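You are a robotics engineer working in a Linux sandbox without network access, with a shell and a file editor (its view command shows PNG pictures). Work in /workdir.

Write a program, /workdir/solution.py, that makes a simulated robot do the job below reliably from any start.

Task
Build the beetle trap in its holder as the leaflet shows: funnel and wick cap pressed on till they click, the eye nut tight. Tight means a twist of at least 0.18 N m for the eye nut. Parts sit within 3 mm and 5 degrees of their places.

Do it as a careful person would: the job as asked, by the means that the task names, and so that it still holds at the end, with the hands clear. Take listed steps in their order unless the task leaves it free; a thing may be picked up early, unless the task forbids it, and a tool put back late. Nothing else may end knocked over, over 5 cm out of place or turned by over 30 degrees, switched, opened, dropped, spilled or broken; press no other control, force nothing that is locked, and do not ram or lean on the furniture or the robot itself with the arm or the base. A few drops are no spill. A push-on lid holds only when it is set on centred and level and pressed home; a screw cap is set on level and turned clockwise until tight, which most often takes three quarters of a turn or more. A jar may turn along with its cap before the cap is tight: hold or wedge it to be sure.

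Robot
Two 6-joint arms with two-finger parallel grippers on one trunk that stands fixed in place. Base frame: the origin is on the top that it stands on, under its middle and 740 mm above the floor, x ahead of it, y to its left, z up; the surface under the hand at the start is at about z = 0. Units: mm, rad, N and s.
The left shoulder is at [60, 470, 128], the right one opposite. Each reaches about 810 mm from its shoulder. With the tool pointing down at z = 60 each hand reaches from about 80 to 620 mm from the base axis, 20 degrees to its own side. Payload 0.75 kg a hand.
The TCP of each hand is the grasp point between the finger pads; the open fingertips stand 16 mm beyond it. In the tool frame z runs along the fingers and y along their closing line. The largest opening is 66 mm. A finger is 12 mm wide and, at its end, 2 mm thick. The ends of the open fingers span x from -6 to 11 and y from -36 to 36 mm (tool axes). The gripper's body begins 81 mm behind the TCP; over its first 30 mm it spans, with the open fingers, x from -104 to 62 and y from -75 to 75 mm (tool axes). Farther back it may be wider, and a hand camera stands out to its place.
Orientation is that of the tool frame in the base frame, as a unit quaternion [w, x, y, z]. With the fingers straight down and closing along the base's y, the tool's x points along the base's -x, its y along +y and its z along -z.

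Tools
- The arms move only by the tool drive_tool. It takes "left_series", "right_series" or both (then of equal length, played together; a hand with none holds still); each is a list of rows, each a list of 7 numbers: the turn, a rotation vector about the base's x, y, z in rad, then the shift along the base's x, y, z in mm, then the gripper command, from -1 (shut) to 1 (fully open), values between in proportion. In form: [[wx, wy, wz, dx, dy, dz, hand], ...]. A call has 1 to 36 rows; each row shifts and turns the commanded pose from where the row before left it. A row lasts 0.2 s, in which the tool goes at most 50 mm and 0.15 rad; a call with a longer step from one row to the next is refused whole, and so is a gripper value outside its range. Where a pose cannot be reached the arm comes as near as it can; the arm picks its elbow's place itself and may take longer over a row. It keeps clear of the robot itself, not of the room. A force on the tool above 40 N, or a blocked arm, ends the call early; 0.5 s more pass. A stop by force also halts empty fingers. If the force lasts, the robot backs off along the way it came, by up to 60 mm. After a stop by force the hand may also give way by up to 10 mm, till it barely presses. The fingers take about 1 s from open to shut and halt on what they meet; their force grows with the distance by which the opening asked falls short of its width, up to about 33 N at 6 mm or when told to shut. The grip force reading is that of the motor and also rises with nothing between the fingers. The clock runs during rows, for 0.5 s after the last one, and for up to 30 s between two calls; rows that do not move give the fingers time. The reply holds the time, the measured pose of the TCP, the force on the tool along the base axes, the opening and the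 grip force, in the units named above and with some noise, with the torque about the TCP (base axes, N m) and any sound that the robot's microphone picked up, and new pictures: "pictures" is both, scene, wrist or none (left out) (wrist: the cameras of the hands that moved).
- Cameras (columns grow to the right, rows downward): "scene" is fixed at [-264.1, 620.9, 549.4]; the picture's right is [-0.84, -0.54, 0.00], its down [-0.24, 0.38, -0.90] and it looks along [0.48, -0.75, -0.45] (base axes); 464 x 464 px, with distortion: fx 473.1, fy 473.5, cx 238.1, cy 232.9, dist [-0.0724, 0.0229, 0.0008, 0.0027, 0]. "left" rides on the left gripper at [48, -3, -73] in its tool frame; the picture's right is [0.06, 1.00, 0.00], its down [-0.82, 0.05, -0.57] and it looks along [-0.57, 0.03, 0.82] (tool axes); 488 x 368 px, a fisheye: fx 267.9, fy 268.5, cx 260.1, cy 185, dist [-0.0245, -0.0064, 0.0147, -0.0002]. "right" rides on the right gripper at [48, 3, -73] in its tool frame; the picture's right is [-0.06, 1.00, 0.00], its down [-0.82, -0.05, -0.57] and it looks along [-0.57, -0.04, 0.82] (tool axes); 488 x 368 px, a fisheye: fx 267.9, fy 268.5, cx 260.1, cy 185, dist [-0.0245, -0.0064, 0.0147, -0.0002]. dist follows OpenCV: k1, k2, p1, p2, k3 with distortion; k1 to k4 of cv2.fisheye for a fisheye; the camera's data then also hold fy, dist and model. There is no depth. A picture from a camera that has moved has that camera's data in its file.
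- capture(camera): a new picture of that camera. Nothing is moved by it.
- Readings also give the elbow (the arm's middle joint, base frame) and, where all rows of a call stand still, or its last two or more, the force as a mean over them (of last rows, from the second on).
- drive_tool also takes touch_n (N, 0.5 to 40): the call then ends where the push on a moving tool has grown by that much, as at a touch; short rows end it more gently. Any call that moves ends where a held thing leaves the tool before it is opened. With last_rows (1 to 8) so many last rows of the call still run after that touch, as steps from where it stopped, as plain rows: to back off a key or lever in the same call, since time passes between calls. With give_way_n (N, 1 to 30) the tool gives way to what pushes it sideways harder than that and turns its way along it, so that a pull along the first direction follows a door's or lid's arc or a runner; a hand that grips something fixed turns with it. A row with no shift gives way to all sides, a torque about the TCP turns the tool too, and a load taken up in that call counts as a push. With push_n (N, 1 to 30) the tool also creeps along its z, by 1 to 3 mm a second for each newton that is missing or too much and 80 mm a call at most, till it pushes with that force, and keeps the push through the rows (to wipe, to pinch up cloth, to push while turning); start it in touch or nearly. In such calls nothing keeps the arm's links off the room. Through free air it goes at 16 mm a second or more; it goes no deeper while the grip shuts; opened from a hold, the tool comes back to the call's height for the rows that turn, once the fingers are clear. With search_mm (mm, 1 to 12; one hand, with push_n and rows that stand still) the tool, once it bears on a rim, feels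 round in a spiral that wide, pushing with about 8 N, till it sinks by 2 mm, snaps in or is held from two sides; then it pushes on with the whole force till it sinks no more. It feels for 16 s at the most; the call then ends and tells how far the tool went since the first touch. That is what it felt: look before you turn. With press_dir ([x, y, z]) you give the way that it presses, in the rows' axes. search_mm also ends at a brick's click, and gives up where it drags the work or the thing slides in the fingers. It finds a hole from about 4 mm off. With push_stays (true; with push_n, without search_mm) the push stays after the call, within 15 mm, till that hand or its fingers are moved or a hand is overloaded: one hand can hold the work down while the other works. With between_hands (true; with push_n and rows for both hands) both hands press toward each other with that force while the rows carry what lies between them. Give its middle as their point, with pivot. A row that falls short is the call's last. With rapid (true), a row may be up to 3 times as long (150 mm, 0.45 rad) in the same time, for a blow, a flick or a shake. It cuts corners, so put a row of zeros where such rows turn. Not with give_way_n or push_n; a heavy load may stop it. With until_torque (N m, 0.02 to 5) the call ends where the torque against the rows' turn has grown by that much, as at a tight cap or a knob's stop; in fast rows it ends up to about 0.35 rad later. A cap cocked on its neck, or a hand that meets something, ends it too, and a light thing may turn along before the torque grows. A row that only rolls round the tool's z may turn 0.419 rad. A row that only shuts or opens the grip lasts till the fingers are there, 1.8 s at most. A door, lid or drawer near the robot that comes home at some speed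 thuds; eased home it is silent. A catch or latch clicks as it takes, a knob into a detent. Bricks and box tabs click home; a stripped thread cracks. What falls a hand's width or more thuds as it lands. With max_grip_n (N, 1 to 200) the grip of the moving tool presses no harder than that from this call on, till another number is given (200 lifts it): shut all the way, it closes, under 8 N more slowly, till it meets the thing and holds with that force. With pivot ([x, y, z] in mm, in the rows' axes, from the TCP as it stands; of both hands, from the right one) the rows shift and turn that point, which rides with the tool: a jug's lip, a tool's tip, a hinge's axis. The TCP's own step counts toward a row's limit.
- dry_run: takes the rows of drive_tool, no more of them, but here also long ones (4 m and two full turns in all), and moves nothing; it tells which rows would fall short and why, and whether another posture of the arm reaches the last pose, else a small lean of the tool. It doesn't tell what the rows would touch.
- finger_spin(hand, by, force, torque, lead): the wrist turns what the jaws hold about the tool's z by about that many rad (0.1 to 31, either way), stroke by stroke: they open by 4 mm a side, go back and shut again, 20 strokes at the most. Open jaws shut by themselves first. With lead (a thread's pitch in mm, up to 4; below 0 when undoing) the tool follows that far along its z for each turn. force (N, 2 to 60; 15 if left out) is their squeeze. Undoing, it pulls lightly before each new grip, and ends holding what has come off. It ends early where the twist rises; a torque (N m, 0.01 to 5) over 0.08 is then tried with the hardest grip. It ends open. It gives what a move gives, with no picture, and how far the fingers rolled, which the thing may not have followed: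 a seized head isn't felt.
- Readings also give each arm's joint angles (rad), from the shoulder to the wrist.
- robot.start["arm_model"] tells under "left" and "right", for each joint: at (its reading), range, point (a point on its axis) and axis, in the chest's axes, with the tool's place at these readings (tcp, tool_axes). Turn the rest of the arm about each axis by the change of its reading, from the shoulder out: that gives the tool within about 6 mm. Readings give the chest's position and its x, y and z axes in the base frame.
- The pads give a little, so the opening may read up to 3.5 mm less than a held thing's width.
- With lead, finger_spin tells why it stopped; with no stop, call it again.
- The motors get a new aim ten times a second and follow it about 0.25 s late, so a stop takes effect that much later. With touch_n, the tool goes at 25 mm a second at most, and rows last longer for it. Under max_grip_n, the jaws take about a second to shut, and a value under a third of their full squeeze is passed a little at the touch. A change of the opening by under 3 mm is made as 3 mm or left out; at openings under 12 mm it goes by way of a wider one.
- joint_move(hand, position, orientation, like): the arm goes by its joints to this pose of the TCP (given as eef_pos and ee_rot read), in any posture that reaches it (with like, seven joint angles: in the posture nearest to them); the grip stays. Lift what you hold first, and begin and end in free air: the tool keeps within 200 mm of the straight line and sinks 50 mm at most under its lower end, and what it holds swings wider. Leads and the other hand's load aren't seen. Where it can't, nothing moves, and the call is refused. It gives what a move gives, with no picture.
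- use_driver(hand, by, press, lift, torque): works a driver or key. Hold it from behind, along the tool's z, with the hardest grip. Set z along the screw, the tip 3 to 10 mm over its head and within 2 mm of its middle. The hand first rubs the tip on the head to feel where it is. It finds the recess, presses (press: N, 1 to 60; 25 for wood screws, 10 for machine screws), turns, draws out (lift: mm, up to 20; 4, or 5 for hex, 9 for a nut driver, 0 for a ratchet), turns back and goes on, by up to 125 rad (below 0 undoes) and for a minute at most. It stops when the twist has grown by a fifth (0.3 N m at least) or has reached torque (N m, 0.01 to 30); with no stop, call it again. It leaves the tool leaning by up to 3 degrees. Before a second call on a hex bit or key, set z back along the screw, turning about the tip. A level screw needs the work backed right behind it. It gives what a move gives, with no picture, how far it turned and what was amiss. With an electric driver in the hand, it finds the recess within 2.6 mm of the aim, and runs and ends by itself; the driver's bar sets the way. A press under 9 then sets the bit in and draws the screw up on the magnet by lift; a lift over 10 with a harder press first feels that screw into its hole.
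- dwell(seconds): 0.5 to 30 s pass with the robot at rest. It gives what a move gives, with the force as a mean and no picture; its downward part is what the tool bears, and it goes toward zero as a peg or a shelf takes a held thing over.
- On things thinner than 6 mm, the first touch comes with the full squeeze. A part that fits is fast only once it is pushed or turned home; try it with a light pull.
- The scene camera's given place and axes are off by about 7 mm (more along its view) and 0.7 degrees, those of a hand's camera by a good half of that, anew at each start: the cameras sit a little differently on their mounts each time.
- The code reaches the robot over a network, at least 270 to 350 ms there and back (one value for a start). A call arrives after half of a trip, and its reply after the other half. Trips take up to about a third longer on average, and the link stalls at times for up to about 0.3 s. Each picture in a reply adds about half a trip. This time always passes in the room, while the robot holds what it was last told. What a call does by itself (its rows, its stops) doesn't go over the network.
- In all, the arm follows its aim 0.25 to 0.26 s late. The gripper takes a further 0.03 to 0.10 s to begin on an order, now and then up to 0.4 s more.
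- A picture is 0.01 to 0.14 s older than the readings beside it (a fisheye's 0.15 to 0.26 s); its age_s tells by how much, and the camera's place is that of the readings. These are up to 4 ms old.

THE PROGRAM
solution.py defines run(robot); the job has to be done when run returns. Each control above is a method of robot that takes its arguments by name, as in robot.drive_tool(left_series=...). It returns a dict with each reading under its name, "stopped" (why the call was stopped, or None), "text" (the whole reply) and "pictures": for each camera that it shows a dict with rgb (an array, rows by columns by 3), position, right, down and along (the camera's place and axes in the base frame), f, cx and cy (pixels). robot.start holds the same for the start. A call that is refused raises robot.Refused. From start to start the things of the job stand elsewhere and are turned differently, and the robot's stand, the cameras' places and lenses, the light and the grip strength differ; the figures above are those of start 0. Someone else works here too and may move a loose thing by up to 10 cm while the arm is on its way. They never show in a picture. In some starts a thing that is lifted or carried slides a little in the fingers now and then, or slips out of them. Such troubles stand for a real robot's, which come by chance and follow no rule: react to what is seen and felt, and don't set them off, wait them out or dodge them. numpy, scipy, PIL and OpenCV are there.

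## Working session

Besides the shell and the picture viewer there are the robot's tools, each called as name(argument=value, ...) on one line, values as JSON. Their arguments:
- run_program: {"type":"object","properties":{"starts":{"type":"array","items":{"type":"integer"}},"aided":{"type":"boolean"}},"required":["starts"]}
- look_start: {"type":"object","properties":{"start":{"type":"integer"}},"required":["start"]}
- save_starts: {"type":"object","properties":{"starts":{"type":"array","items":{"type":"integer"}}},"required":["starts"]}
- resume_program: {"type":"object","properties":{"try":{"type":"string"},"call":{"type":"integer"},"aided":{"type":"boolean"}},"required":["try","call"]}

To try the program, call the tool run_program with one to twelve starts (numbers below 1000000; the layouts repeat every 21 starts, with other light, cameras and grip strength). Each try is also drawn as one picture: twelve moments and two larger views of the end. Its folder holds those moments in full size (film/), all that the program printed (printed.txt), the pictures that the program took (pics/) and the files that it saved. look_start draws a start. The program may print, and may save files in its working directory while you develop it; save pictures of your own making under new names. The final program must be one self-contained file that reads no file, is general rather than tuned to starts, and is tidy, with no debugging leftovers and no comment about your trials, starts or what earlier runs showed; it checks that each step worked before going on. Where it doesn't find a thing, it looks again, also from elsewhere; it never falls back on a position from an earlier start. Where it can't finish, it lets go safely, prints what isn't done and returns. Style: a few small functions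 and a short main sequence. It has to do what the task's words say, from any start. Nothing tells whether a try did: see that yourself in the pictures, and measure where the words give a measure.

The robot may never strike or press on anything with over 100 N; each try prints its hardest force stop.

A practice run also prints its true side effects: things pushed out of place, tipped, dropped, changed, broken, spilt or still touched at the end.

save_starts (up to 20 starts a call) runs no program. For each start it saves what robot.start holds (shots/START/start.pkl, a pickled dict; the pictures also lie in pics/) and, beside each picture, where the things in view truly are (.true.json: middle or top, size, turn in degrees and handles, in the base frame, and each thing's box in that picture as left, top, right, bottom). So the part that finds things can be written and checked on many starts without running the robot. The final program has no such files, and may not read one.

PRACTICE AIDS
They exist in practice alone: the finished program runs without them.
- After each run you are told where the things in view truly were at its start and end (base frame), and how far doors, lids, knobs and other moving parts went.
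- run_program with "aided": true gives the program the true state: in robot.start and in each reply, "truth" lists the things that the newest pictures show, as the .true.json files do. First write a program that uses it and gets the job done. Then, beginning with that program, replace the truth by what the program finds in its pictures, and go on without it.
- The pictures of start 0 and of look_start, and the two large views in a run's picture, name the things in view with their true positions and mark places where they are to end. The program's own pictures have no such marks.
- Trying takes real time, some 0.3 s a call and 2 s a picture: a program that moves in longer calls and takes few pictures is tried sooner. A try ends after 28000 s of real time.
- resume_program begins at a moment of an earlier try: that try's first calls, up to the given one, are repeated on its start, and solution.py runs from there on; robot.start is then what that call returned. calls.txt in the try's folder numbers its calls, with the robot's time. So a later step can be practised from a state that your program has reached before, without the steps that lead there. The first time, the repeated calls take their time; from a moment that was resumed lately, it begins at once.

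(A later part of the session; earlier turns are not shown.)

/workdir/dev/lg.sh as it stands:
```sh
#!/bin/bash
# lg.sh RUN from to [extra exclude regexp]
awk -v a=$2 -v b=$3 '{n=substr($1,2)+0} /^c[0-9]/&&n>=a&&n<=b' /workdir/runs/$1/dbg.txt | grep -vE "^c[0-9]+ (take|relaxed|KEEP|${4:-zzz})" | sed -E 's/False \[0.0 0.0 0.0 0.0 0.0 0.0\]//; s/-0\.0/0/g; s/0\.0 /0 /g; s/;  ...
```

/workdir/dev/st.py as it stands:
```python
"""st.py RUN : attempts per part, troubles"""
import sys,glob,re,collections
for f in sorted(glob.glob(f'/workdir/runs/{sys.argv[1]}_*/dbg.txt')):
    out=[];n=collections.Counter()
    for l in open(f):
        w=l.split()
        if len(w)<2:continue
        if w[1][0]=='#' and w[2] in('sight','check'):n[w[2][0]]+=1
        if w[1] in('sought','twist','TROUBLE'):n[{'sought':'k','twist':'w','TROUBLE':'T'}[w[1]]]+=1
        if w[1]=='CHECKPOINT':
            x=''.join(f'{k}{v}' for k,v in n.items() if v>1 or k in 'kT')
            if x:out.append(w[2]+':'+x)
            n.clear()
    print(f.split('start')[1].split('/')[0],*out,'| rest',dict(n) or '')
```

run_program(starts=[34,46,105,122,131,132,145,42,43,44,56,57], aided=true)

```text
start 34: the program ran to its end; ended at 1657 s after 521 calls; force stops 0; side effects: none; picture: runs/048_start34/film.png
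truly, at the start (base frame, mm): catch jar middle [216.0, -6.0, 38.0], turned -110.0 degrees; drain strainer middle [172.0, 75.0, 29.0], turned -157.0 degrees; trap fin middle [398.0, 209.0, 70.0], turned 20.0 degrees; trap fin middle [413.0, 166.0, 70.0], turned 20.0 degrees; trap fin middle [428.0, 124.0, 70.0], turned 20.0 degrees; trap fin middle [443.0, 81.0, 70.0], turned 20.0 degrees; trap roof middle [360.0, -620.0, 12.0], turned -17.0 degrees; lure vial middle [294.0, -34.0, 30.0], turned -57.0 degrees; trap funnel middle [69.0, -239.0, 77.0], turned 126.0 degrees; eye nut middle [223.0, -489.0, 8.0], turned -5.0 degrees; wick cap middle [313.0, -397.0, 10.0], turned 97.0 degrees; trap leaflet middle [616.0, -219.0, 133.0], turned -104.0 degrees; fin rack middle [398.0, 137.0, 22.0], turned -70.0 degrees
truly, at the end (base frame, mm): catch jar middle [290.0, -140.0, 46.0], turned -91.0 degrees; trap fin middle [290.0, -180.0, 179.0], turned -91.0 degrees; trap fin middle [250.0, -139.0, 179.0], turned 179.0 degrees; trap fin middle [291.0, -101.0, 179.0], turned 89.0 degrees; trap fin middle [330.0, -140.0, 179.0], turned -1.0 degrees; trap roof middle [291.0, -139.0, 247.0], turned -91.0 degrees; lure vial middle [261.0, -169.0, 237.0], turned -62.0 degrees; trap funnel middle [290.0, -140.0, 174.0], turned -91.0 degrees; eye nut middle [290.0, -140.0, 284.0], turned 73.0 degrees; wick cap middle [261.0, -169.0, 267.0], turned 151.0 degrees; fin rack middle [397.0, 138.0, 22.0], turned -70.0 degrees
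The trap is built.

start 46: the program ran to its end; ended at 3909 s after 1242 calls; force stops 0; side effects: none; picture: runs/048_start46/film.png
truly, at the start (base frame, mm): catch jar middle [150.0, -62.0, 38.0], turned -49.0 degrees; drain strainer middle [391.0, -234.0, 29.0], turned 94.0 degrees; trap fin middle [308.0, 172.0, 70.0], turned -27.0 degrees; trap fin middle [287.0, 132.0, 70.0], turned -27.0 degrees; trap fin middle [267.0, 91.0, 70.0], turned -27.0 degrees; trap fin middle [247.0, 51.0, 70.0], turned -27.0 degrees; trap roof middle [356.0, -613.0, 12.0], turned 30.0 degrees; lure vial middle [409.0, 54.0, 30.0], turned -53.0 degrees; trap funnel middle [16.0, -216.0, 77.0], turned 156.0 degrees; eye nut middle [331.0, -328.0, 8.0], turned 71.0 degrees; wick cap middle [409.0, -359.0, 10.0], turned 132.0 degrees; trap leaflet middle [589.0, -197.0, 133.0], turned -100.0 degrees; fin rack middle [256.0, 122.0, 22.0], turned -117.0 degrees
truly, at the end (base frame, mm): catch jar middle [290.0, -140.0, 46.0], turned -89.0 degrees; drain strainer middle [290.0, -140.0, 41.0], turned -90.0 degrees; trap fin middle [290.0, -180.0, 179.0], turned -90.0 degrees; trap fin middle [250.0, -141.0, 179.0], turned -180.0 degrees; trap fin middle [290.0, -100.0, 179.0], turned 90.0 degrees; trap fin middle [330.0, -140.0, 179.0], turned 1.0 degrees; trap roof middle [290.0, -140.0, 247.0], turned -90.0 degrees; lure vial middle [261.0, -170.0, 237.0], turned 112.0 degrees; trap funnel middle [290.0, -140.0, 174.0], turned -180.0 degrees; eye nut middle [290.0, -140.0, 284.0], turned 72.0 degrees; wick cap middle [137.0, -123.0, 11.0], turned -92.0 degrees; fin rack middle [256.0, 121.0, 22.0], turned -117.0 degrees
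the nut slipped out of the hand; trying again
the cap is not to be seen; trying again
the cap is not where it was; trying again
no hand can bring the cap to its place; trying again
the cap does not go in; trying again
the cap does not go in; trying again
the cap does not go in; trying again
the cap does not go in; trying again
the cap does not go in
Stopped: giving up
Not fitted: cap

start 105: the program ran to its end; ended at 1964 s after 641 calls; force stops 0; side effects: none; picture: runs/048_start105/film.png
truly, at the start (base frame, mm): catch jar middle [63.0, 135.0, 38.0], turned 152.0 degrees; drain strainer middle [400.0, 70.0, 29.0], turned 140.0 degrees; trap fin middle [269.0, 228.0, 70.0], turned -9.0 degrees; trap fin middle [261.0, 183.0, 70.0], turned -9.0 degrees; trap fin middle [254.0, 139.0, 70.0], turned -9.0 degrees; trap fin middle [247.0, 94.0, 70.0], turned -9.0 degrees; trap roof middle [361.0, -419.0, 12.0], turned 63.0 degrees; lure vial middle [365.0, 201.0, 30.0], turned -74.0 degrees; trap funnel middle [372.0, -161.0, 77.0], turned 162.0 degrees; eye nut middle [265.0, -270.0, 8.0], turned -175.0 degrees; wick cap middle [201.0, -330.0, 10.0], turned -147.0 degrees; fin rack middle [234.0, 165.0, 22.0], turned -99.0 degrees; trap leaflet middle [624.0, -81.0, 133.0], turned -90.0 degrees
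truly, at the end (base frame, mm): catch jar middle [290.0, -40.0, 46.0], turned 179.0 degrees; trap fin middle [289.0, -80.0, 179.0], turned -91.0 degrees; trap fin middle [250.0, -40.0, 179.0], turned 179.0 degrees; trap fin middle [290.0, 0.0, 179.0], turned 89.0 degrees; trap fin middle [330.0, -41.0, 179.0], turned -1.0 degrees; trap roof middle [290.0, -40.0, 247.0], turned -90.0 degrees; lure vial middle [260.0, -69.0, 237.0], turned -124.0 degrees; trap funnel middle [290.0, -40.0, 174.0], turned 179.0 degrees; eye nut middle [290.0, -40.0, 284.0], turned -167.0 degrees; wick cap middle [260.0, -69.0, 267.0], turned 164.0 degrees; fin rack middle [234.0, 166.0, 22.0], turned -99.0 degrees
the roof is not where it was; trying again
The trap is built.

start 122: the program ran to its end; ended at 1779 s after 561 calls; force stops 0; side effects: none; picture: runs/048_start122/film.png
truly, at the start (base frame, mm): catch jar middle [131.0, -114.0, 38.0], turned -74.0 degrees; drain strainer middle [374.0, 109.0, 29.0], turned 65.0 degrees; trap fin middle [249.0, 233.0, 70.0], turned -28.0 degrees; trap fin middle [227.0, 193.0, 70.0], turned -28.0 degrees; trap fin middle [206.0, 154.0, 70.0], turned -28.0 degrees; trap fin middle [185.0, 114.0, 70.0], turned -28.0 degrees; trap roof middle [321.0, -497.0, 12.0], turned -100.0 degrees; lure vial middle [425.0, 276.0, 30.0], turned -51.0 degrees; trap funnel middle [410.0, -268.0, 77.0], turned -88.0 degrees; eye nut middle [134.0, -343.0, 8.0], turned -140.0 degrees; wick cap middle [177.0, -191.0, 10.0], turned -75.0 degrees; fin rack middle [196.0, 185.0, 22.0], turned -118.0 degrees; trap leaflet middle [651.0, -163.0, 133.0], turned -102.0 degrees
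truly, at the end (base frame, mm): catch jar middle [290.0, -140.0, 46.0], turned -91.0 degrees; trap fin middle [289.0, -179.0, 179.0], turned -91.0 degrees; trap fin middle [250.0, -139.0, 179.0], turned 179.0 degrees; trap fin middle [291.0, -100.0, 179.0], turned 89.0 degrees; trap fin middle [330.0, -141.0, 179.0], turned -1.0 degrees; trap roof middle [290.0, -140.0, 247.0], turned -92.0 degrees; lure vial middle [260.0, -168.0, 237.0], turned 136.0 degrees; trap funnel middle [290.0, -140.0, 174.0], turned -91.0 degrees; eye nut middle [290.0, -140.0, 284.0], turned 70.0 degrees; wick cap middle [260.0, -168.0, 267.0], turned -26.0 degrees; fin rack middle [196.0, 184.0, 22.0], turned -118.0 degrees
The trap is built.

start 131: the program ran to its end; ended at 1733 s after 537 calls; force stops 0; side effects: none; picture: runs/048_start131/film.png
truly, at the start (base frame, mm): catch jar middle [108.0, -156.0, 38.0], turned -155.0 degrees; drain strainer middle [103.0, -69.0, 29.0], turned -78.0 degrees; trap fin middle [327.0, 184.0, 70.0], turned -12.0 degrees; trap fin middle [317.0, 140.0, 70.0], turned -12.0 degrees; trap fin middle [308.0, 96.0, 70.0], turned -12.0 degrees; trap fin middle [298.0, 52.0, 70.0], turned -12.0 degrees; trap roof middle [322.0, -400.0, 12.0], turned 81.0 degrees; lure vial middle [166.0, 108.0, 30.0], turned -24.0 degrees; trap funnel middle [403.0, -207.0, 77.0], turned -74.0 degrees; eye nut middle [145.0, -239.0, 8.0], turned -17.0 degrees; wick cap middle [234.0, -599.0, 10.0], turned -23.0 degrees; fin rack middle [289.0, 123.0, 22.0], turned -102.0 degrees; trap leaflet middle [635.0, -143.0, 133.0], turned -100.0 degrees
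truly, at the end (base frame, mm): catch jar middle [291.0, -140.0, 46.0], turned 180.0 degrees; trap fin middle [290.0, -180.0, 179.0], turned -90.0 degrees; trap fin middle [252.0, -139.0, 179.0], turned -180.0 degrees; trap fin middle [290.0, -100.0, 179.0], turned 90.0 degrees; trap fin middle [330.0, -140.0, 179.0], turned -1.0 degrees; trap roof middle [290.0, -140.0, 247.0], turned -89.0 degrees; lure vial middle [262.0, -171.0, 237.0], turned -151.0 degrees; trap funnel middle [291.0, -140.0, 174.0], turned -90.0 degrees; eye nut middle [291.0, -140.0, 284.0], turned 161.0 degrees; wick cap middle [262.0, -171.0, 267.0], turned -36.0 degrees; fin rack middle [289.0, 124.0, 22.0], turned -102.0 degrees
The trap is built.

start 132: the program ran to its end; ended at 1666 s after 553 calls; force stops 0; side effects: none; picture: runs/048_start132/film.png
truly, at the start (base frame, mm): catch jar middle [166.0, -38.0, 38.0], turned 152.0 degrees; drain strainer middle [437.0, -287.0, 29.0], turned 54.0 degrees; trap fin middle [337.0, 169.0, 70.0], turned 23.0 degrees; trap fin middle [355.0, 127.0, 70.0], turned 23.0 degrees; trap fin middle [372.0, 86.0, 70.0], turned 23.0 degrees; trap fin middle [390.0, 44.0, 70.0], turned 23.0 degrees; trap roof middle [367.0, -545.0, 12.0], turned -119.0 degrees; lure vial middle [453.0, -177.0, 30.0], turned -136.0 degrees; trap funnel middle [169.0, -208.0, 77.0], turned 144.0 degrees; eye nut middle [170.0, -326.0, 8.0], turned -142.0 degrees; wick cap middle [193.0, -566.0, 10.0], turned 110.0 degrees; fin rack middle [341.0, 97.0, 22.0], turned -67.0 degrees; trap leaflet middle [617.0, -174.0, 133.0], turned -95.0 degrees
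truly, at the end (base frame, mm): catch jar middle [290.0, -140.0, 46.0], turned 89.0 degrees; trap fin middle [290.0, -180.0, 179.0], turned -91.0 degrees; trap fin middle [252.0, -139.0, 179.0], turned 179.0 degrees; trap fin middle [291.0, -100.0, 179.0], turned 89.0 degrees; trap fin middle [330.0, -141.0, 179.0], turned -1.0 degrees; trap roof middle [290.0, -140.0, 247.0], turned -91.0 degrees; lure vial middle [260.0, -170.0, 237.0], turned -108.0 degrees; trap funnel middle [290.0, -140.0, 174.0], turned 179.0 degrees; eye nut middle [290.0, -140.0, 284.0], turned 162.0 degrees; wick cap middle [260.0, -170.0, 267.0], turned -96.0 degrees
The trap is built.

start 145: the program ran to its end; ended at 2377 s after 746 calls; force stops 0; side effects: none; picture: runs/048_start145/film.png
truly, at the start (base frame, mm): catch jar middle [253.0, -18.0, 38.0], turned 4.0 degrees; drain strainer middle [391.0, 33.0, 29.0], turned -150.0 degrees; trap fin middle [253.0, 242.0, 70.0], turned 3.0 degrees; trap fin middle [256.0, 197.0, 70.0], turned 3.0 degrees; trap fin middle [258.0, 152.0, 70.0], turned 3.0 degrees; trap fin middle [261.0, 107.0, 70.0], turned 3.0 degrees; trap roof middle [331.0, -549.0, 12.0], turned -67.0 degrees; lure vial middle [83.0, -215.0, 30.0], turned -2.0 degrees; trap funnel middle [284.0, -268.0, 77.0], turned -179.0 degrees; eye nut middle [176.0, -273.0, 8.0], turned -57.0 degrees; wick cap middle [232.0, -392.0, 10.0], turned 7.0 degrees; fin rack middle [233.0, 174.0, 22.0], turned -87.0 degrees
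truly, at the end (base frame, mm): catch jar middle [290.0, -140.0, 46.0], turned 0.0 degrees; trap fin middle [290.0, -179.0, 179.0], turned -90.0 degrees; trap fin middle [250.0, -140.0, 179.0], turned -180.0 degrees; trap fin middle [291.0, -100.0, 179.0], turned 89.0 degrees; trap fin middle [330.0, -140.0, 179.0], turned -1.0 degrees; trap roof middle [290.0, -140.0, 247.0], turned -91.0 degrees; lure vial middle [260.0, -169.0, 237.0], turned -172.0 degrees; trap funnel middle [290.0, -140.0, 174.0], turned -90.0 degrees; eye nut middle [290.0, -140.0, 284.0], turned -167.0 degrees; wick cap middle [260.0, -169.0, 267.0], turned 88.0 degrees; fin rack middle [233.0, 173.0, 22.0], turned -87.0 degrees
the strainer is not where it was; trying again
the strainer does not go in; trying again
The trap is built.

start 42: the program ran to its end; ended at 1676 s after 554 calls; force stops 0; side effects: none; picture: runs/048_start42/film.png
truly, at the start (base frame, mm): catch jar middle [63.0, 135.0, 38.0], turned 152.0 degrees; drain strainer middle [400.0, 70.0, 29.0], turned 140.0 degrees; trap fin middle [269.0, 228.0, 70.0], turned -9.0 degrees; trap fin middle [261.0, 183.0, 70.0], turned -9.0 degrees; trap fin middle [254.0, 139.0, 70.0], turned -9.0 degrees; trap fin middle [247.0, 94.0, 70.0], turned -9.0 degrees; trap roof middle [361.0, -419.0, 12.0], turned 63.0 degrees; lure vial middle [365.0, 201.0, 30.0], turned -74.0 degrees; trap funnel middle [372.0, -161.0, 77.0], turned 162.0 degrees; eye nut middle [265.0, -270.0, 8.0], turned -174.0 degrees; wick cap middle [201.0, -330.0, 10.0], turned -147.0 degrees; fin rack middle [234.0, 165.0, 22.0], turned -99.0 degrees; trap leaflet middle [624.0, -81.0, 133.0], turned -90.0 degrees
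truly, at the end (base frame, mm): catch jar middle [290.0, -40.0, 46.0], turned -1.0 degrees; trap fin middle [289.0, -80.0, 179.0], turned -91.0 degrees; trap fin middle [250.0, -39.0, 179.0], turned 179.0 degrees; trap fin middle [291.0, 0.0, 179.0], turned 90.0 degrees; trap fin middle [330.0, -41.0, 179.0], turned -1.0 degrees; trap roof middle [291.0, -40.0, 247.0], turned -91.0 degrees; lure vial middle [260.0, -69.0, 237.0], turned 58.0 degrees; trap funnel middle [290.0, -40.0, 174.0], turned 179.0 degrees; eye nut middle [290.0, -40.0, 284.0], turned 162.0 degrees; wick cap middle [260.0, -69.0, 267.0], turned 146.0 degrees; fin rack middle [233.0, 166.0, 22.0], turned -99.0 degrees
The trap is built.

start 43: the program ran to its end; ended at 1780 s after 572 calls; force stops 0; side effects: none; picture: runs/048_start43/film.png
truly, at the start (base frame, mm): catch jar middle [341.0, 88.0, 38.0], turned 120.0 degrees; drain strainer middle [244.0, 20.0, 29.0], turned 43.0 degrees; trap fin middle [192.0, 272.0, 70.0], turned 17.0 degrees; trap fin middle [205.0, 228.0, 70.0], turned 17.0 degrees; trap fin middle [218.0, 185.0, 70.0], turned 17.0 degrees; trap fin middle [231.0, 142.0, 70.0], turned 17.0 degrees; trap roof middle [359.0, -546.0, 12.0], turned -149.0 degrees; lure vial middle [89.0, -76.0, 30.0], turned -81.0 degrees; trap funnel middle [248.0, -216.0, 77.0], turned 24.0 degrees; eye nut middle [-32.0, -315.0, 8.0], turned -123.0 degrees; wick cap middle [231.0, -385.0, 10.0], turned 23.0 degrees; trap leaflet middle [482.0, -185.0, 133.0], turned -85.0 degrees; fin rack middle [189.0, 200.0, 22.0], turned -73.0 degrees
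truly, at the end (base frame, mm): catch jar middle [240.0, -90.0, 46.0], turned 89.0 degrees; trap fin middle [240.0, -129.0, 179.0], turned -91.0 degrees; trap fin middle [201.0, -89.0, 179.0], turned 179.0 degrees; trap fin middle [241.0, -51.0, 179.0], turned 89.0 degrees; trap fin middle [280.0, -90.0, 179.0], turned -1.0 degrees; trap roof middle [240.0, -90.0, 247.0], turned -90.0 degrees; lure vial middle [210.0, -119.0, 237.0], turned 86.0 degrees; trap funnel middle [240.0, -90.0, 174.0], turned -1.0 degrees; eye nut middle [240.0, -90.0, 284.0], turned 148.0 degrees; wick cap middle [210.0, -119.0, 267.0], turned -169.0 degrees; fin rack middle [189.0, 200.0, 22.0], turned -74.0 degrees; trap leaflet middle [482.0, -185.0, 133.0], turned -85.0 degrees
The trap is built.

start 44: the program ran to its end; ended at 1710 s after 539 calls; force stops 0; side effects: none; picture: runs/048_start44/film.png
truly, at the start (base frame, mm): catch jar middle [174.0, -129.0, 38.0], turned 69.0 degrees; drain strainer middle [359.0, 244.0, 29.0], turned -9.0 degrees; trap fin middle [331.0, 122.0, 70.0], turned 2.0 degrees; trap fin middle [332.0, 77.0, 70.0], turned 2.0 degrees; trap fin middle [334.0, 32.0, 70.0], turned 2.0 degrees; trap fin middle [335.0, -13.0, 70.0], turned 2.0 degrees; trap roof middle [304.0, -524.0, 12.0], turned -41.0 degrees; lure vial middle [105.0, -19.0, 30.0], turned -98.0 degrees; trap funnel middle [290.0, -310.0, 99.0], turned -90.0 degrees; eye nut middle [467.0, -287.0, 8.0], turned 43.0 degrees; wick cap middle [163.0, -321.0, 10.0], turned 110.0 degrees
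truly, at the end (base frame, mm): catch jar middle [291.0, -140.0, 46.0], turned 90.0 degrees; trap fin middle [290.0, -180.0, 179.0], turned -91.0 degrees; trap fin middle [251.0, -139.0, 179.0], turned 179.0 degrees; trap fin middle [291.0, -100.0, 179.0], turned 89.0 degrees; trap fin middle [331.0, -140.0, 179.0], turned -1.0 degrees; trap roof middle [291.0, -139.0, 247.0], turned -91.0 degrees; lure vial middle [260.0, -169.0, 237.0], turned 1.0 degrees; trap funnel middle [291.0, -140.0, 174.0], turned 179.0 degrees; eye nut middle [291.0, -140.0, 284.0], turned 160.0 degrees; wick cap middle [260.0, -169.0, 267.0], turned -142.0 degrees
The trap is built.

start 56: the program ran to its end; ended at 1823 s after 580 calls; force stops 0; side effects: none; picture: runs/048_start56/film.png
truly, at the start (base frame, mm): catch jar middle [170.0, -232.0, 38.0], turned 29.0 degrees; drain strainer middle [117.0, 182.0, 29.0], turned -24.0 degrees; trap fin middle [319.0, 196.0, 70.0], turned 1.0 degrees; trap fin middle [320.0, 151.0, 70.0], turned 1.0 degrees; trap fin middle [321.0, 106.0, 70.0], turned 1.0 degrees; trap fin middle [322.0, 61.0, 70.0], turned 1.0 degrees; trap roof middle [253.0, -531.0, 12.0], turned -13.0 degrees; lure vial middle [461.0, -31.0, 30.0], turned 15.0 degrees; trap funnel middle [414.0, -166.0, 77.0], turned 69.0 degrees; eye nut middle [243.0, -337.0, 8.0], turned 94.0 degrees; wick cap middle [388.0, -347.0, 10.0], turned 70.0 degrees; trap leaflet middle [645.0, -159.0, 133.0], turned -87.0 degrees; fin rack middle [297.0, 128.0, 22.0], turned -89.0 degrees
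truly, at the end (base frame, mm): catch jar middle [290.0, -140.0, 46.0], turned -1.0 degrees; drain strainer middle [291.0, -140.0, 41.0], turned 179.0 degrees; trap fin middle [290.0, -180.0, 179.0], turned -91.0 degrees; trap fin middle [250.0, -139.0, 179.0], turned 179.0 degrees; trap fin middle [291.0, -101.0, 179.0], turned 89.0 degrees; trap fin middle [330.0, -141.0, 179.0], turned -1.0 degrees; trap roof middle [290.0, -140.0, 247.0], turned -91.0 degrees; lure vial middle [259.0, -169.0, 237.0], turned -127.0 degrees; trap funnel middle [290.0, -140.0, 174.0], turned -91.0 degrees; eye nut middle [290.0, -140.0, 284.0], turned 71.0 degrees; wick cap middle [259.0, -169.0, 267.0], turned -44.0 degrees; fin rack middle [297.0, 127.0, 22.0], turned -89.0 degrees
The trap is built.

start 57: the program ran to its end; ended at 246 s after 71 calls; force stops 0; side effects: none; picture: runs/048_start57/film.png
truly, at the start (base frame, mm): catch jar middle [76.0, -230.0, 38.0], turned 14.0 degrees; drain strainer middle [125.0, -136.0, 29.0], turned -12.0 degrees; trap fin middle [308.0, 211.0, 70.0], turned 31.0 degrees; trap fin middle [331.0, 172.0, 70.0], turned 31.0 degrees; trap fin middle [354.0, 133.0, 70.0], turned 31.0 degrees; trap fin middle [377.0, 94.0, 70.0], turned 31.0 degrees; trap roof middle [486.0, -571.0, 12.0], turned -100.0 degrees; lure vial middle [159.0, 52.0, 30.0], turned -122.0 degrees; trap funnel middle [309.0, -358.0, 77.0], turned 167.0 degrees; eye nut middle [239.0, -221.0, 8.0], turned -128.0 degrees; wick cap middle [354.0, -579.0, 10.0], turned 126.0 degrees; fin rack middle [322.0, 140.0, 22.0], turned -59.0 degrees
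truly, at the end (base frame, mm): catch jar middle [76.0, -230.0, 38.0], turned 14.0 degrees; drain strainer middle [125.0, -136.0, 29.0], turned -12.0 degrees; trap fin middle [308.0, 211.0, 70.0], turned 31.0 degrees; trap fin middle [331.0, 172.0, 70.0], turned 31.0 degrees; trap fin middle [354.0, 133.0, 70.0], turned 31.0 degrees; trap fin middle [377.0, 94.0, 70.0], turned 31.0 degrees; trap roof middle [486.0, -571.0, 12.0], turned -100.0 degrees; lure vial middle [159.0, 52.0, 30.0], turned -122.0 degrees; trap funnel middle [309.0, -358.0, 77.0], turned 167.0 degrees; eye nut middle [244.0, -231.0, 9.0], turned -129.0 degrees; wick cap middle [354.0, -579.0, 10.0], turned 126.0 degrees; fin rack middle [322.0, 140.0, 22.0], turned -59.0 degrees
the nut slipped out of the hand; trying again
no hand can bring the strainer to its place; trying again
no hand can bring the strainer to its place
no hand can bring the jar to its place; trying again
no hand can bring the jar to its place; trying again
no hand can bring the jar to its place; trying again
no hand can bring the jar to its place; trying again
no hand can bring the jar to its place; trying again
no hand can bring the jar to its place; trying again
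no hand can bring the jar to its place; trying again
no hand can bring the jar to its place
Stopped: giving up
Not fitted: jar, strainer, funnel, fin 1, fin 2, fin 3, fin 4, roof, nut, vial, cap
```

```bash
cd /workdir; python dev/st.py 048; a=$(grep "CHECKPOINT vial" runs/048_start46/dbg.txt | sed -E 's/c([0-9]+).*/\1/'); dev/lg.sh 048_start46 $((a+1)) $((a+260)) "follow" | cut -c1-140 | head -44
```

```text
105 jar:s3 strainer:s3 roof:T1 nut:c2w10 vial:s2 | rest 
122 nut:c2w10 | rest 
131 nut:c2w10 | rest 
132 nut:s3c2w10 | rest 
145 strainer:T2s13 nut:c2w10 | rest 
34 nut:c2w10 | rest 
42 nut:s3c2w10 | rest 
43 fin4:s3 nut:s3c2w10 | rest 
44 nut:c2w10 | rest 
46 nut:T1c2w10 | rest {'T': 8, 's': 60}
56 strainer:s3 nut:c2w10 cap:s3 | rest 
57 | rest {'T': 11}
c597 find cap 0.58 [411.1 -357.4 18.4] 157.04
c597 find cap 0.00 False False
c597 find cap 0.26 [278.5 -117.1 46.7] 90.00
c597 TROUBLE the cap is not to be seen
c632 find cap 0.56 [411.2 -357.5 18.4] 157.00
c632 over table cap right [344.2 -435.3 11.0]
c634 #52 recheck cap 30 [1.7 -0.4 -0.1 0 0.1 1.5] E<4 5 -0 t157 y0> 0s
c634 TROUBLE the cap is not where it was
c682 #54 shows_at cap 45 [0.9 -0.6 -1.1 -0.2 -0.5 -2.4] E<3 5 -1 t157 y0> 1s
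c682 find cap 0.57 [411.6 -357.8 18.2] 157.03
c682 TROUBLE no hand can bring the cap to its place
c685 over table cap right [308.7 -404.0 11.0]
c688 #55 recheck cap 36 [1.0 0.7 -0.1 -0.1 0.1 2.2] E<5 5 -1 t157 y0> 0s
c693 grip cap 20.50 22.00 32.60
c696 #56 watch_hold cap 27 [-1.1 -2.2 -1.4 3.7 -2.1 0.1] E<2 -1 0 t29 y0> 0s
c699 set down [-0.8 0.5 4.6 -0.2 -0.5 0.3]
c701 moves cap ('right', 50)
c703 #57 recheck cap 61 [-0.9 2.9 -0.3 0.1 -0.1 4.4] E<2 -0 -0 t0 y0> 0s
c708 grip cap 20.50 22.00 32.90
c717 #58 sight cap 50 39 [0.2 -0.1 1.0 -0.2 0.6 0] E<3 2 3 t-179 y0> E<4 2 -1 t0 y0> 5s
c717 measured cap [-0.3 0.9 22.5 0.8 0.6 0.1]
c725 #59 sight cap 47 30 [-0.1 1.2 1.2 0.9 1.5 0.0] E<3 3 3 t-176 y0> E<4 2 -1 t0 y0> 3s
c725 measured cap [1.4 -0.5 14.9 0.8 -1.2 0.3]
c733 #60 sight cap 51 37 [0.1 -0.2 -0.4 -0.4 0.2 0] E<3 3 4 t-178 y0> E<3 2 -1 t0 y0> 5s
c733 measured cap [-0.6 -1.1 24.0 0.5 0.3 0]
c741 #61 sight cap 45 46 [0 0.5 0 0.2 0.5 0] E<2 3 3 t-174 y0> E<3 3 -1 t0 y0> 3s
c741 measured cap [1.5 -1.8 14.4 -0.6 -1.5 0.0]
c748 #62 sight cap 43 40 [0 -0.6 -0.4 -1.2 -1.7 -0.1] E<3 3 3 t-174 y0> E<4 3 -1 t1 y0> 5s
c748 measured cap [-1.0 -0.1 22.0 -1.9 0.1 -0.2]
c756 #63 sight cap 35 33 [-0.4 0.1 0.3 -0.6 -1.2 -0.1] E<2 3 3 t-172 y0> E<3 3 -1 t1 y0> 3s
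c756 measured cap [0.2 -0.3 14.1 -2.5 -1.8 2.1]
c763 #64 sight cap 43 41 [0.3 -0.7 0 0.7 1.3 0] E<2 3 3 t-178 y0> E<3 2 -1 t1 y0> 5s
c763 measured cap [-0.5 0.7 26.0 1.1 -0.2 0.0]
c771 #65 sight cap 48 50 [0.1 0.6 0.4 0.4 0.9 0.0] E<2 3 3 t-175 y0> E<3 2 -1 t1 y0> 3s
c771 measured cap [-1.5 -2.8 14.2 1.0 -1.6 -1.8]
c778 #66 sight cap 43 39 [0.4 0 0 -0.1 0.1 0] E<2 2 3 t-176 y0> E<4 3 -1 t1 y0> 5s
c778 measured cap [-1.7 -1.0 22.9 0.2 0.4 -0.2]
c786 #67 sight cap 44 42 [0.1 1.4 -0.6 0.1 0.2 0] E<3 4 3 t-172 y0> E<4 3 -1 t-0 y0> 3s
c786 measured cap [2.3 -3.8 13.5 -1.0 -1.6 -3.2]
c793 #68 sight cap 43 39 [-0.1 -2.1 0.8 -0.3 -0.1 -0.1] E<3 2 3 t-175 y0> E<4 2 -1 t1 y0> 5s
c793 measured cap [-2.5 -3.4 24.1 -0.3 -0.4 -0.6]
c801 #69 sight cap 41 37 [0.8 0.2 -0.1 0.1 0 0] E<3 2 3 t-172 y0> E<4 2 -1 t1 y0> 3s
c801 measured cap [0.2 -1.9 14.2 -1.5 -1.9 3.0]
c802 TROUBLE the cap does not go in
```

```bash
cd /workdir; a=$(grep "CHECKPOINT jar" runs/048_start145/dbg.txt | sed -E 's/c([0-9]+).*/\1/'); dev/lg.sh 048_start145 $((a+1)) $((a+130)) | cut -c1-140 | head -42; a=$(grep "CHECKPOINT jar" runs/048_start56/dbg.txt | sed -E 's/c([0-9]+).*/\1/'); echo; dev/lg.sh 048_start56 $((a+1)) $((a+45)) | cut -c1-140 | head -22
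```

```text
c91 EVENT strainer truly off by [86.4 -19.7 0.5] tilt 0
c91 #5 recheck strainer 0 [0.8 -0.2 0 0 0 -0.6] E<-86 19 -1 t0 y-1> 1s
c91 TROUBLE the strainer is not where it was
c142 #7 shows_at strainer 0 [0 0.2 0.2 0 0.1 0.3] E<-86 20 -0 t0 y0> 1s
c142 find strainer 0.58 [466.1 14.0 -0.5] 0.12
c142 moves strainer ('right', 20)
c145 #8 recheck strainer 76 [-0.2 -0.7 -0.3 0.6 0.3 0.2] E<-6 -1 -1 t1 y0> 0s
c150 grip strainer 8.60 9.40 29.80
c159 #9 sight strainer 60 73 [0.5 -1.2 0.6 0.4 0.2 -4.7] E<-4 1 0 t0 y1> E<-5 0 -1 t0 y0> 10s
c159 measured strainer [-0.1 1.2 85.8 -0.4 -0.3 -4.8]
c160 follow [0 0 81.0] [-0.5 -0.3 -0.6 0 0.3 -0.8]
c161 follow [0 0 78.0] [0 -0.7 0.8 -0.2 0 0]
c162 follow [0 0 75.0] [-0.4 0.4 -0.1 0 0.1 0.3]
c163 follow [0 0 65.0] [1.2 0.5 -0.9 0.2 -0.2 0.4]
c164 follow [0 0 55.0] [0.4 -1.2 1.1 -0.2 0 0]
c165 follow [0 0 45.0] [1.1 0.5 -1.1 0 -0.1 0.2]
c166 follow [0 0 35.0] [-1.0 -0.6 1.4 -0.3 0 0.1]
c167 follow [0 0 25.0] [-0.7 1.1 -0.8 0.1 0.2 -0.4]
c168 follow [0 0 15.0] [-0.6 0.3 1.1 0.2 -0.2 0.0]
c169 follow [0 0 5.0] [-0.1 -0.8 0.7 0.1 0 0.1]
c170 press 4 [-0.3 0.2 2.8 0.1 0.3 -0.2] [2.8 5.1 18.1]
c174 #10 sight strainer 42 72 [0.3 2.2 -0.7 5.1 0.6 -0.4] E<-4 3 -1 t4 y-0> E<-4 1 -1 t-0 y-0> 5s
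c174 measured strainer [-0.4 -3.8 1.9 -6.2 -0.2 -0.1]
c190 #11 sight strainer 62 72 [0.1 -0.8 2.4 -3.4 -1.4 0.6] E<-4 1 0 t-2 y1> E<-4 1 -1 t1 y-0> 0s
c190 measured strainer [-0.2 1.8 87.8 4.2 1.1 0.4]
c191 follow [0 0 81.0] [0.3 -0.4 -0.5 0.2 0.5 0.3]
c192 follow [0 0 78.0] [0.7 -0.2 0.2 -0.1 -0.2 0.1]
c193 follow [0 0 75.0] [0 0 1.1 -0.2 -0.1 0.3]
c194 follow [0 0 65.0] [0.2 0.8 0.6 -0.1 0.1 -0.1]
c195 follow [0 0 55.0] [-0.8 -1.5 -0.8 0.1 -0.1 0]
c196 follow [0 0 45.0] [0 -0.4 0.3 0 0 0.3]
c197 follow [0 0 35.0] [0.4 -1.0 0.2 -0.3 -0.1 0.4]
c198 follow [0 0 25.0] [1.0 -0.9 0.1 -0.1 -0.1 0.0]
c199 follow [0 0 15.0] [0.8 -0.1 -0.9 0.3 -0.2 -0.2]
c200 follow [0 0 5.0] [-0.2 -0.7 3.1 -0.3 0.2 -0.3]
c201 press 4 [-1.8 -0.4 4.2 -0.5 0.6 -0.6] [3.1 8.9 18.6]
c205 #12 sight strainer 49 74 [0.1 1.3 -2.9 4.3 0.4 -2.4] E<-5 3 -2 t3 y-3> E<-5 1 -1 t-1 y-0> 6s
c205 measured strainer [-1.6 -3.8 1.3 -6.3 0.3 -2.6]

c90 #5 recheck strainer 74 [-0.3 0.2 0.1 0.1 -0.5 0] E<-5 -1 -0 t1 y-1> 0s
c95 grip strainer 8.60 9.40 32.60
c98 #6 watch_hold strainer 72 [-0.1 0.5 -0.3 0.6 -0.2 0.1] E<-7 -1 -0 t0 y-1> 0s
c101 set down [-0.2 -0.3 -0.1 -0.4 0 0.2]
c103 moves strainer ('right', 0)
c106 #7 recheck strainer 73 [-1.8 -2.4 -0.5 0.3 0 0.5] E<-8 -3 -0 t0 y-1> 0s
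c111 grip strainer 8.60 9.40 32.30
c121 #8 sight strainer 63 78 [0.9 -2.2 0.2 0.7 -0.1 -0.5] E<-9 -4 -1 t1 y-0> E<-8 -4 -1 t0 y-1> 0s
c121 measured strainer [1.9 1.3 84.7 0.2 0.7 -0.2]
c122 follow [0 0 81.0] [-0.6 -0.1 0.2 -0.3 -0.3 -0.3]
c123 follow [0 0 78.0] [0.6 -0.6 -3.0 -0.2 -0.3 -0.1]
c124 follow [0 0 75.0] [0.4 -0.9 -0.7 -0.1 -0.2 -0.1]
c125 follow [0 0 65.0] [-1.5 0 2.2 0.2 0.6 0.4]
c126 follow [0 0 55.0] [-1.3 0.2 5.9 0.3 0.8 0.1]
c130 #9 sight strainer 72 80 [-0.1 2.0 -0.2 6.5 0.6 0.2] E<-8 -4 -0 t1 y-1> E<-9 -3 -1 t-1 y-1> 0s
c130 measured strainer [-3.1 -0.1 60.7 -0.3 10 0.1]
```

```bash
cd /workdir && wc -l src/*.py && cat src/90_main.py && cat src/70_finding.py
```

```text
   13 src/00_head.py
   90 src/10_geometry.py
  122 src/20_shapes.py
   43 src/25_parts.py
   39 src/30_kinematics.py
  240 src/40_arm.py
  109 src/45_calibration.py
  168 src/50_fitting.py
   95 src/55_search.py
  208 src/60_planning.py
   84 src/65_kit.py
  160 src/70_finding.py
  271 src/75_handling.py
  223 src/80_joining.py
   67 src/82_nut.py
   98 src/90_main.py
 2030 total


# ---------------------------------------------------------------- the job

def set_up(robot):
    things = [*fixtures(), *make_parts(), Thing("holder", HOLDER, "brown"), Thing("rack", RACK, "brown"),
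              Thing("leaflet", LEAFLET, "pale")]
    arms = left, right = Arm(robot, "left", things), Arm(robot, "right", things)
    left.other, right.other = right, left
    return arms, things


def leaflet_steps(things):
    holder, jar, strainer, funnel, roof, nut, vial, cap = (
        named(things, name) for name in "holder jar strainer funnel roof nut vial cap".split())
    spins = [about(Z_AXIS, angle) for angle in range(0, 360, 30)]
    return [Joint(jar, holder, [shift(z=8) @ Q for Q in QUARTERS], 28),
            Joint(strainer, jar, [shift(z=3) @ Q for Q in QUARTERS], 72),
            Joint(funnel, jar, [shift(z=66.5) @ Q for Q in QUARTERS], 8.5, clicks=True),
            *[FinJoint(named(things, f"fin {k}"), funnel, [Q @ shift(39, 0, 42.5)], 0, (-10, 0, 60))
              for k, Q in enumerate(QUARTERS, 1)],
            RoofJoint(roof, funnel, [shift(z=160.5) @ about(Z_AXIS, -90)], 31.5),
            NutJoint(nut, roof, [shift(z=27.5) @ spin for spin in spins], 10),
            Joint(vial, roof, [shift(30, -30, -28.5) @ spin for spin in spins], 41),
            Joint(cap, vial, [shift(z=50.5) @ spin for spin in spins], 10, clicks=True)]


@contextlib.contextmanager
def imagined(steps):
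    """The parts as they will be after these steps."""
    poses = {step.part: step.part.pose for step in steps}
    for step in steps:
        step.part.pose = step.base.pose @ step.seats[0]
    yield
    for part, pose in poses.items():
        part.pose = pose


def make_room(arms, steps):
    """Move parts aside that lie where the trap is to stand, or that it would keep the hands from."""
    site = steps[0].base.pose[:2, 3]
    for k, step in enumerate(steps):
        part = step.part
        if part.lost:
            step.locate(arms)
        if k and part.stands and part.pose is not None and np.linalg.norm(part.middle[:2] - site) < 260:
            with imagined(steps[:k]):
                later, ways = Planner(arms, part), step.ways
            on_site = np.linalg.norm(part.middle[:2] - site) < 70
            if on_site or not (later.best(part.pose, ways) or later.over_table(ways)):
                shift_over_table(part, Planner(arms, part).over_table(ways, later))


def persist(arms, action, tries=8):
    """Carry out the action; after a trouble get clear and try again, now and then with a new grip."""
    for attempt in range(1, tries + 1):
        try:
            for arm in arms if attempt > 1 else ():
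                withdraw(arm)
                if arm.load and arm.load.stands and attempt % 2:
                    put_down(arms, arm.load)
            return action()
        except Trouble as trouble:
            DBG("TROUBLE", trouble)
            print(f"{trouble}{'; trying again' * (attempt < tries)}")
    raise Trouble("giving up")


def build(arms, things, steps):
    views = first_survey(arms)
    calibrate(arms, views)
    find_all(views, things)
    KEEP(views, arms)
    persist(arms, lambda: find_site(arms, things))
    CHECKPOINT(arms, "found")
    with contextlib.suppress(Trouble):
        persist(arms, lambda: make_room(arms, steps), 3)
    for step in steps:
        persist(arms, functools.partial(step.make, arms))
        CHECKPOINT(arms, step.part.name.replace(" ", ""))


def run(robot):
    arms, things = set_up(robot)
    steps = leaflet_steps(things)
    try:
        build(arms, things, steps)
    except Exception as error:
        DBG(traceback.format_exc())
        print(f"Stopped: {error}")
    for arm in arms:
        with contextlib.suppress(Trouble):
            if arm.load:
                empty_hand(arms, arm)
            withdraw(arm)
            park(arm)
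    missing = [step.part.name for step in steps if not step.done]
    print("Not fitted: " + ", ".join(missing) if missing else "The trap is built.")


# ---------------------------------------------------------------- finding things

SURVEY = {
    "left": [(-25, -25, 110, -35, 95, -35), (-25, -15, 105, -35, 65, -120), (-45, 10, 75, -35, 80, -150),
             (-35, 10, 70, -40, 120, -100), (-55, 20, 50, -25, 115, -60), (-105, -20, 110, 40, 105, -75),
             (-105, -40, 120, 35, 75, 145), (-70, 10, 70, 35, 85, 80), (-65, 25, 40, 20, 110, 110),
             (-55, 20, 55, 35, 115, 140), (30, -45, 120, -30, 85, 85)],
    "right": [(85, -40, 115, -40, 95, -110), (85, -20, 105, -30, 105, -90), (70, 10, 75, -30, 75, -125),
              (55, 15, 55, -30, 120, -115), (25, -20, 110, -40, 85, -75), (-10, 0, 75, -20, 110, -120),
              (-30, -30, 115, 40, 95, 65), (-30, 10, 65, 20, 105, 145), (-40, -45, 125, 15, 60, 145),
              (30, 25, 45, 35, 110, 130), (55, 25, 45, 35, 100, 85), (80, -30, 115, -35, 100, 95),
              (65, -40, 115, 35, 85, 50), (60, -15, 100, 30, 105, 35)]}


def first_survey(arms):
    """Pictures of the whole table, from high above all that stands on it."""
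    for arm in arms:
        arm.glide(shift(z=max(0., 275 - arm.pose[2, 3])) @ arm.pose)
    views = []
    arms[1].play(swing(arms[1].goal, PARKED))
    for arm in arms:
        for posture in SURVEY[arm.side]:
            arm.play(swing(arm.goal, np.array(posture) * DEG), rest=2)
            views.append(arm.look())
    return views


def survey(arms):
    """Pictures of the whole table, from those places that are clear of what has been built."""
    views = []
    for arm in arms:
        park(arm.other)
        for posture in np.array(SURVEY[arm.side]) * DEG:
            if Space(arm).clearance(posture, OPEN) > 18:
                with contextlib.suppress(NoWay):
                    views.append(look_from(arm, posture))
    return views


def around(point, reach):
    return np.clip([point[:2] - reach, point[:2] + reach], *TABLE)


def turn_roof(roof, views):
    """Only its holes tell how the roof is turned."""
    views = facing(views, roof.middle)
    ways = [Thing("holes", ROOF_HOLES, GLOSSY, roof.pose @ about(Z_AXIS, angle)) for angle in range(0, 360, 8)]
    fits = [(refine([Slack([way], way.pose, .3, (0, 0, 5))], views, [roof], (3, 2, 2)), way) for way in ways]
    best, way = max(fits, key=lambda pair: pair[0].score)
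    roof.pose = best.poses[way]


def find(thing, rests, views, others, area=TABLE, lean=.5):
    """Search the views for the thing; tells if it was found beyond doubt, and only then sets its pose."""
    best = 0., None
    for _ in range(3):
        if best[0] < thing.sure + .08:
            best = max(best, search(thing, rests, views, others, area, lean), key=lambda found: found[0])
    DBG("find", thing.name, best[0], best[1] is not None and best[1][:3, 3], best[1] is not None and tilt_of(best[1]))
    if best[0] > thing.sure:
        thing.pose = best[1]
        if thing.shape is ROOF:
            turn_roof(thing, views)
    return best[0] > thing.sure


def find_part(part, rests, views, things):
    """Search near the part's last place, then the whole table, and then in and on the holder."""
    others, holder = known(things, part), named(things, "holder")
    areas = [TABLE] if part.last_pose is None else [around(part.last_pose[:3, 3], 170), TABLE]
    if any(find(part, rests, views, others, area) for area in areas) or holder.pose is None:
        return
    others.remove(holder)
    for floor, reach in ((8, 24), (36, 60)) if part.shape.radius < 40 else ():
        if find(part, [shift(z=floor) @ rest for rest in rests], views, others, around(holder.middle, reach)):
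            return


def find_rack(views, things):
    """The fins that are still in the rack show where it is, and the rack which way they point."""
    rack, fins = named(things, "rack"), [thing for thing in things if thing.slot is not None]
    slots = np.array([fin.slot for fin in fins])
    tops = Thing("fin tops", Shape([box(-33, 33, y - 1.5, y + 1.5, 44, 132) for y in slots - slots.mean()], 4.),
                 "red", sure=.36)
    if not find(tops, [resting(tops.shape, floor=44)], views, [t for t in known(things, rack) if t not in fins]):
        return
    views = facing(views, tops.middle)
    ways = [Thing("rack", RACK, "brown", tops.pose @ about(Z_AXIS, angle) @ shift(y=-slots.mean())) for angle in (0, 180)]
    rack.pose = max(ways, key=lambda way: refine([loose([way], .5, .1, .1, .3)], views, [tops], (3, 2)).score).pose
    for fin in fins:
        fin.pose = rack.pose @ shift(0, fin.slot, 8)


def find_all(views, things):
    """Find what is missing, big things first, so that they are not taken for small ones."""
    for name in ("roof", "rack", "funnel", "holder", "leaflet", "jar", "strainer", "cap", "nut", "vial"):
        thing = named(things, name)
        if thing.pose is not None:
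            continue
        if name == "rack":
            find_rack(views, things)
        elif isinstance(thing, Part):
            find_part(thing, thing.rests, views, things)
        elif find(thing, [resting(thing.shape)], views, known(things)) and name == "holder":
            thing.pose = max((thing.pose @ Q for Q in QUARTERS), key=lambda pose: pose[0, 0])


def insist_on(thing):
    """A thing that is still missing is a trouble, and the next look for it is less strict."""
    if thing.pose is None:
        thing.sure *= .88
        raise Trouble(f"the {thing.name} is not to be seen")


def find_site(arms, things):
    """Nothing is moved before all that is big enough to be in the way has been found."""
    big = [thing for thing in things if thing.shape.radius > 50]
    if any(thing.pose is None for thing in big):
        find_all(survey(arms), things)
    for thing in big:
        insist_on(thing)


def shows_at(part, pose, views, things):
    """Whether the views show the part at or near this pose; if so, that becomes its pose."""
    trial = Thing(part.name, part.shape, part.colour, pose)
    result = fit([loose([trial], 3, 1, 1, 3)], facing(views, trial.middle), known(things, part), 3, .5, (.6, .15))
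    if result.support[trial] > part.sure:
        part.pose = result.poses[trial]
    return result.support[trial] > part.sure


def look_around(arm, part):
    """A few pictures of the part's last place, from above and from several sides."""
    park(arm.other)
    point, distance = part.last_pose[:3, 3] * [1, 1, 0], 220 + 2 * part.shape.radius
    places, views = list(viewpoints(arm, point, (distance,), rises=(55,))), []
    for place in places[::len(places) // 4 + 1]:
        with contextlib.suppress(NoWay):
            views.append(look_from(arm, place.joints))
    return views


def find_again(arms, part, hunches):
    """Look for a lost part: where it may well be, then lying any way up, and then leaning on something."""
    views, things = survey(arms), arms[0].things
    for arm in arms if part.lost else ():
        views += look_around(arm, part)
    KEEP(views, arms)
    if part.slot is not None:
        find_rack(views, things)
    if part.pose is None and not any(shows_at(part, pose, views, things) for pose in hunches):
        find_part(part, part.rests + part.falls, views, things)
    if part.lost:
        spot = part.last_pose[:3, 3] * [1, 1, 0]
        leaning = [grounded(part.shape, turn(rotvec)) for rotvec in Rotation.random(50, RANDOM).as_rotvec()]
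        find(part, leaning, facing(views, spot, 16), known(things), around(spot, 170), 10)
    insist_on(part)
```

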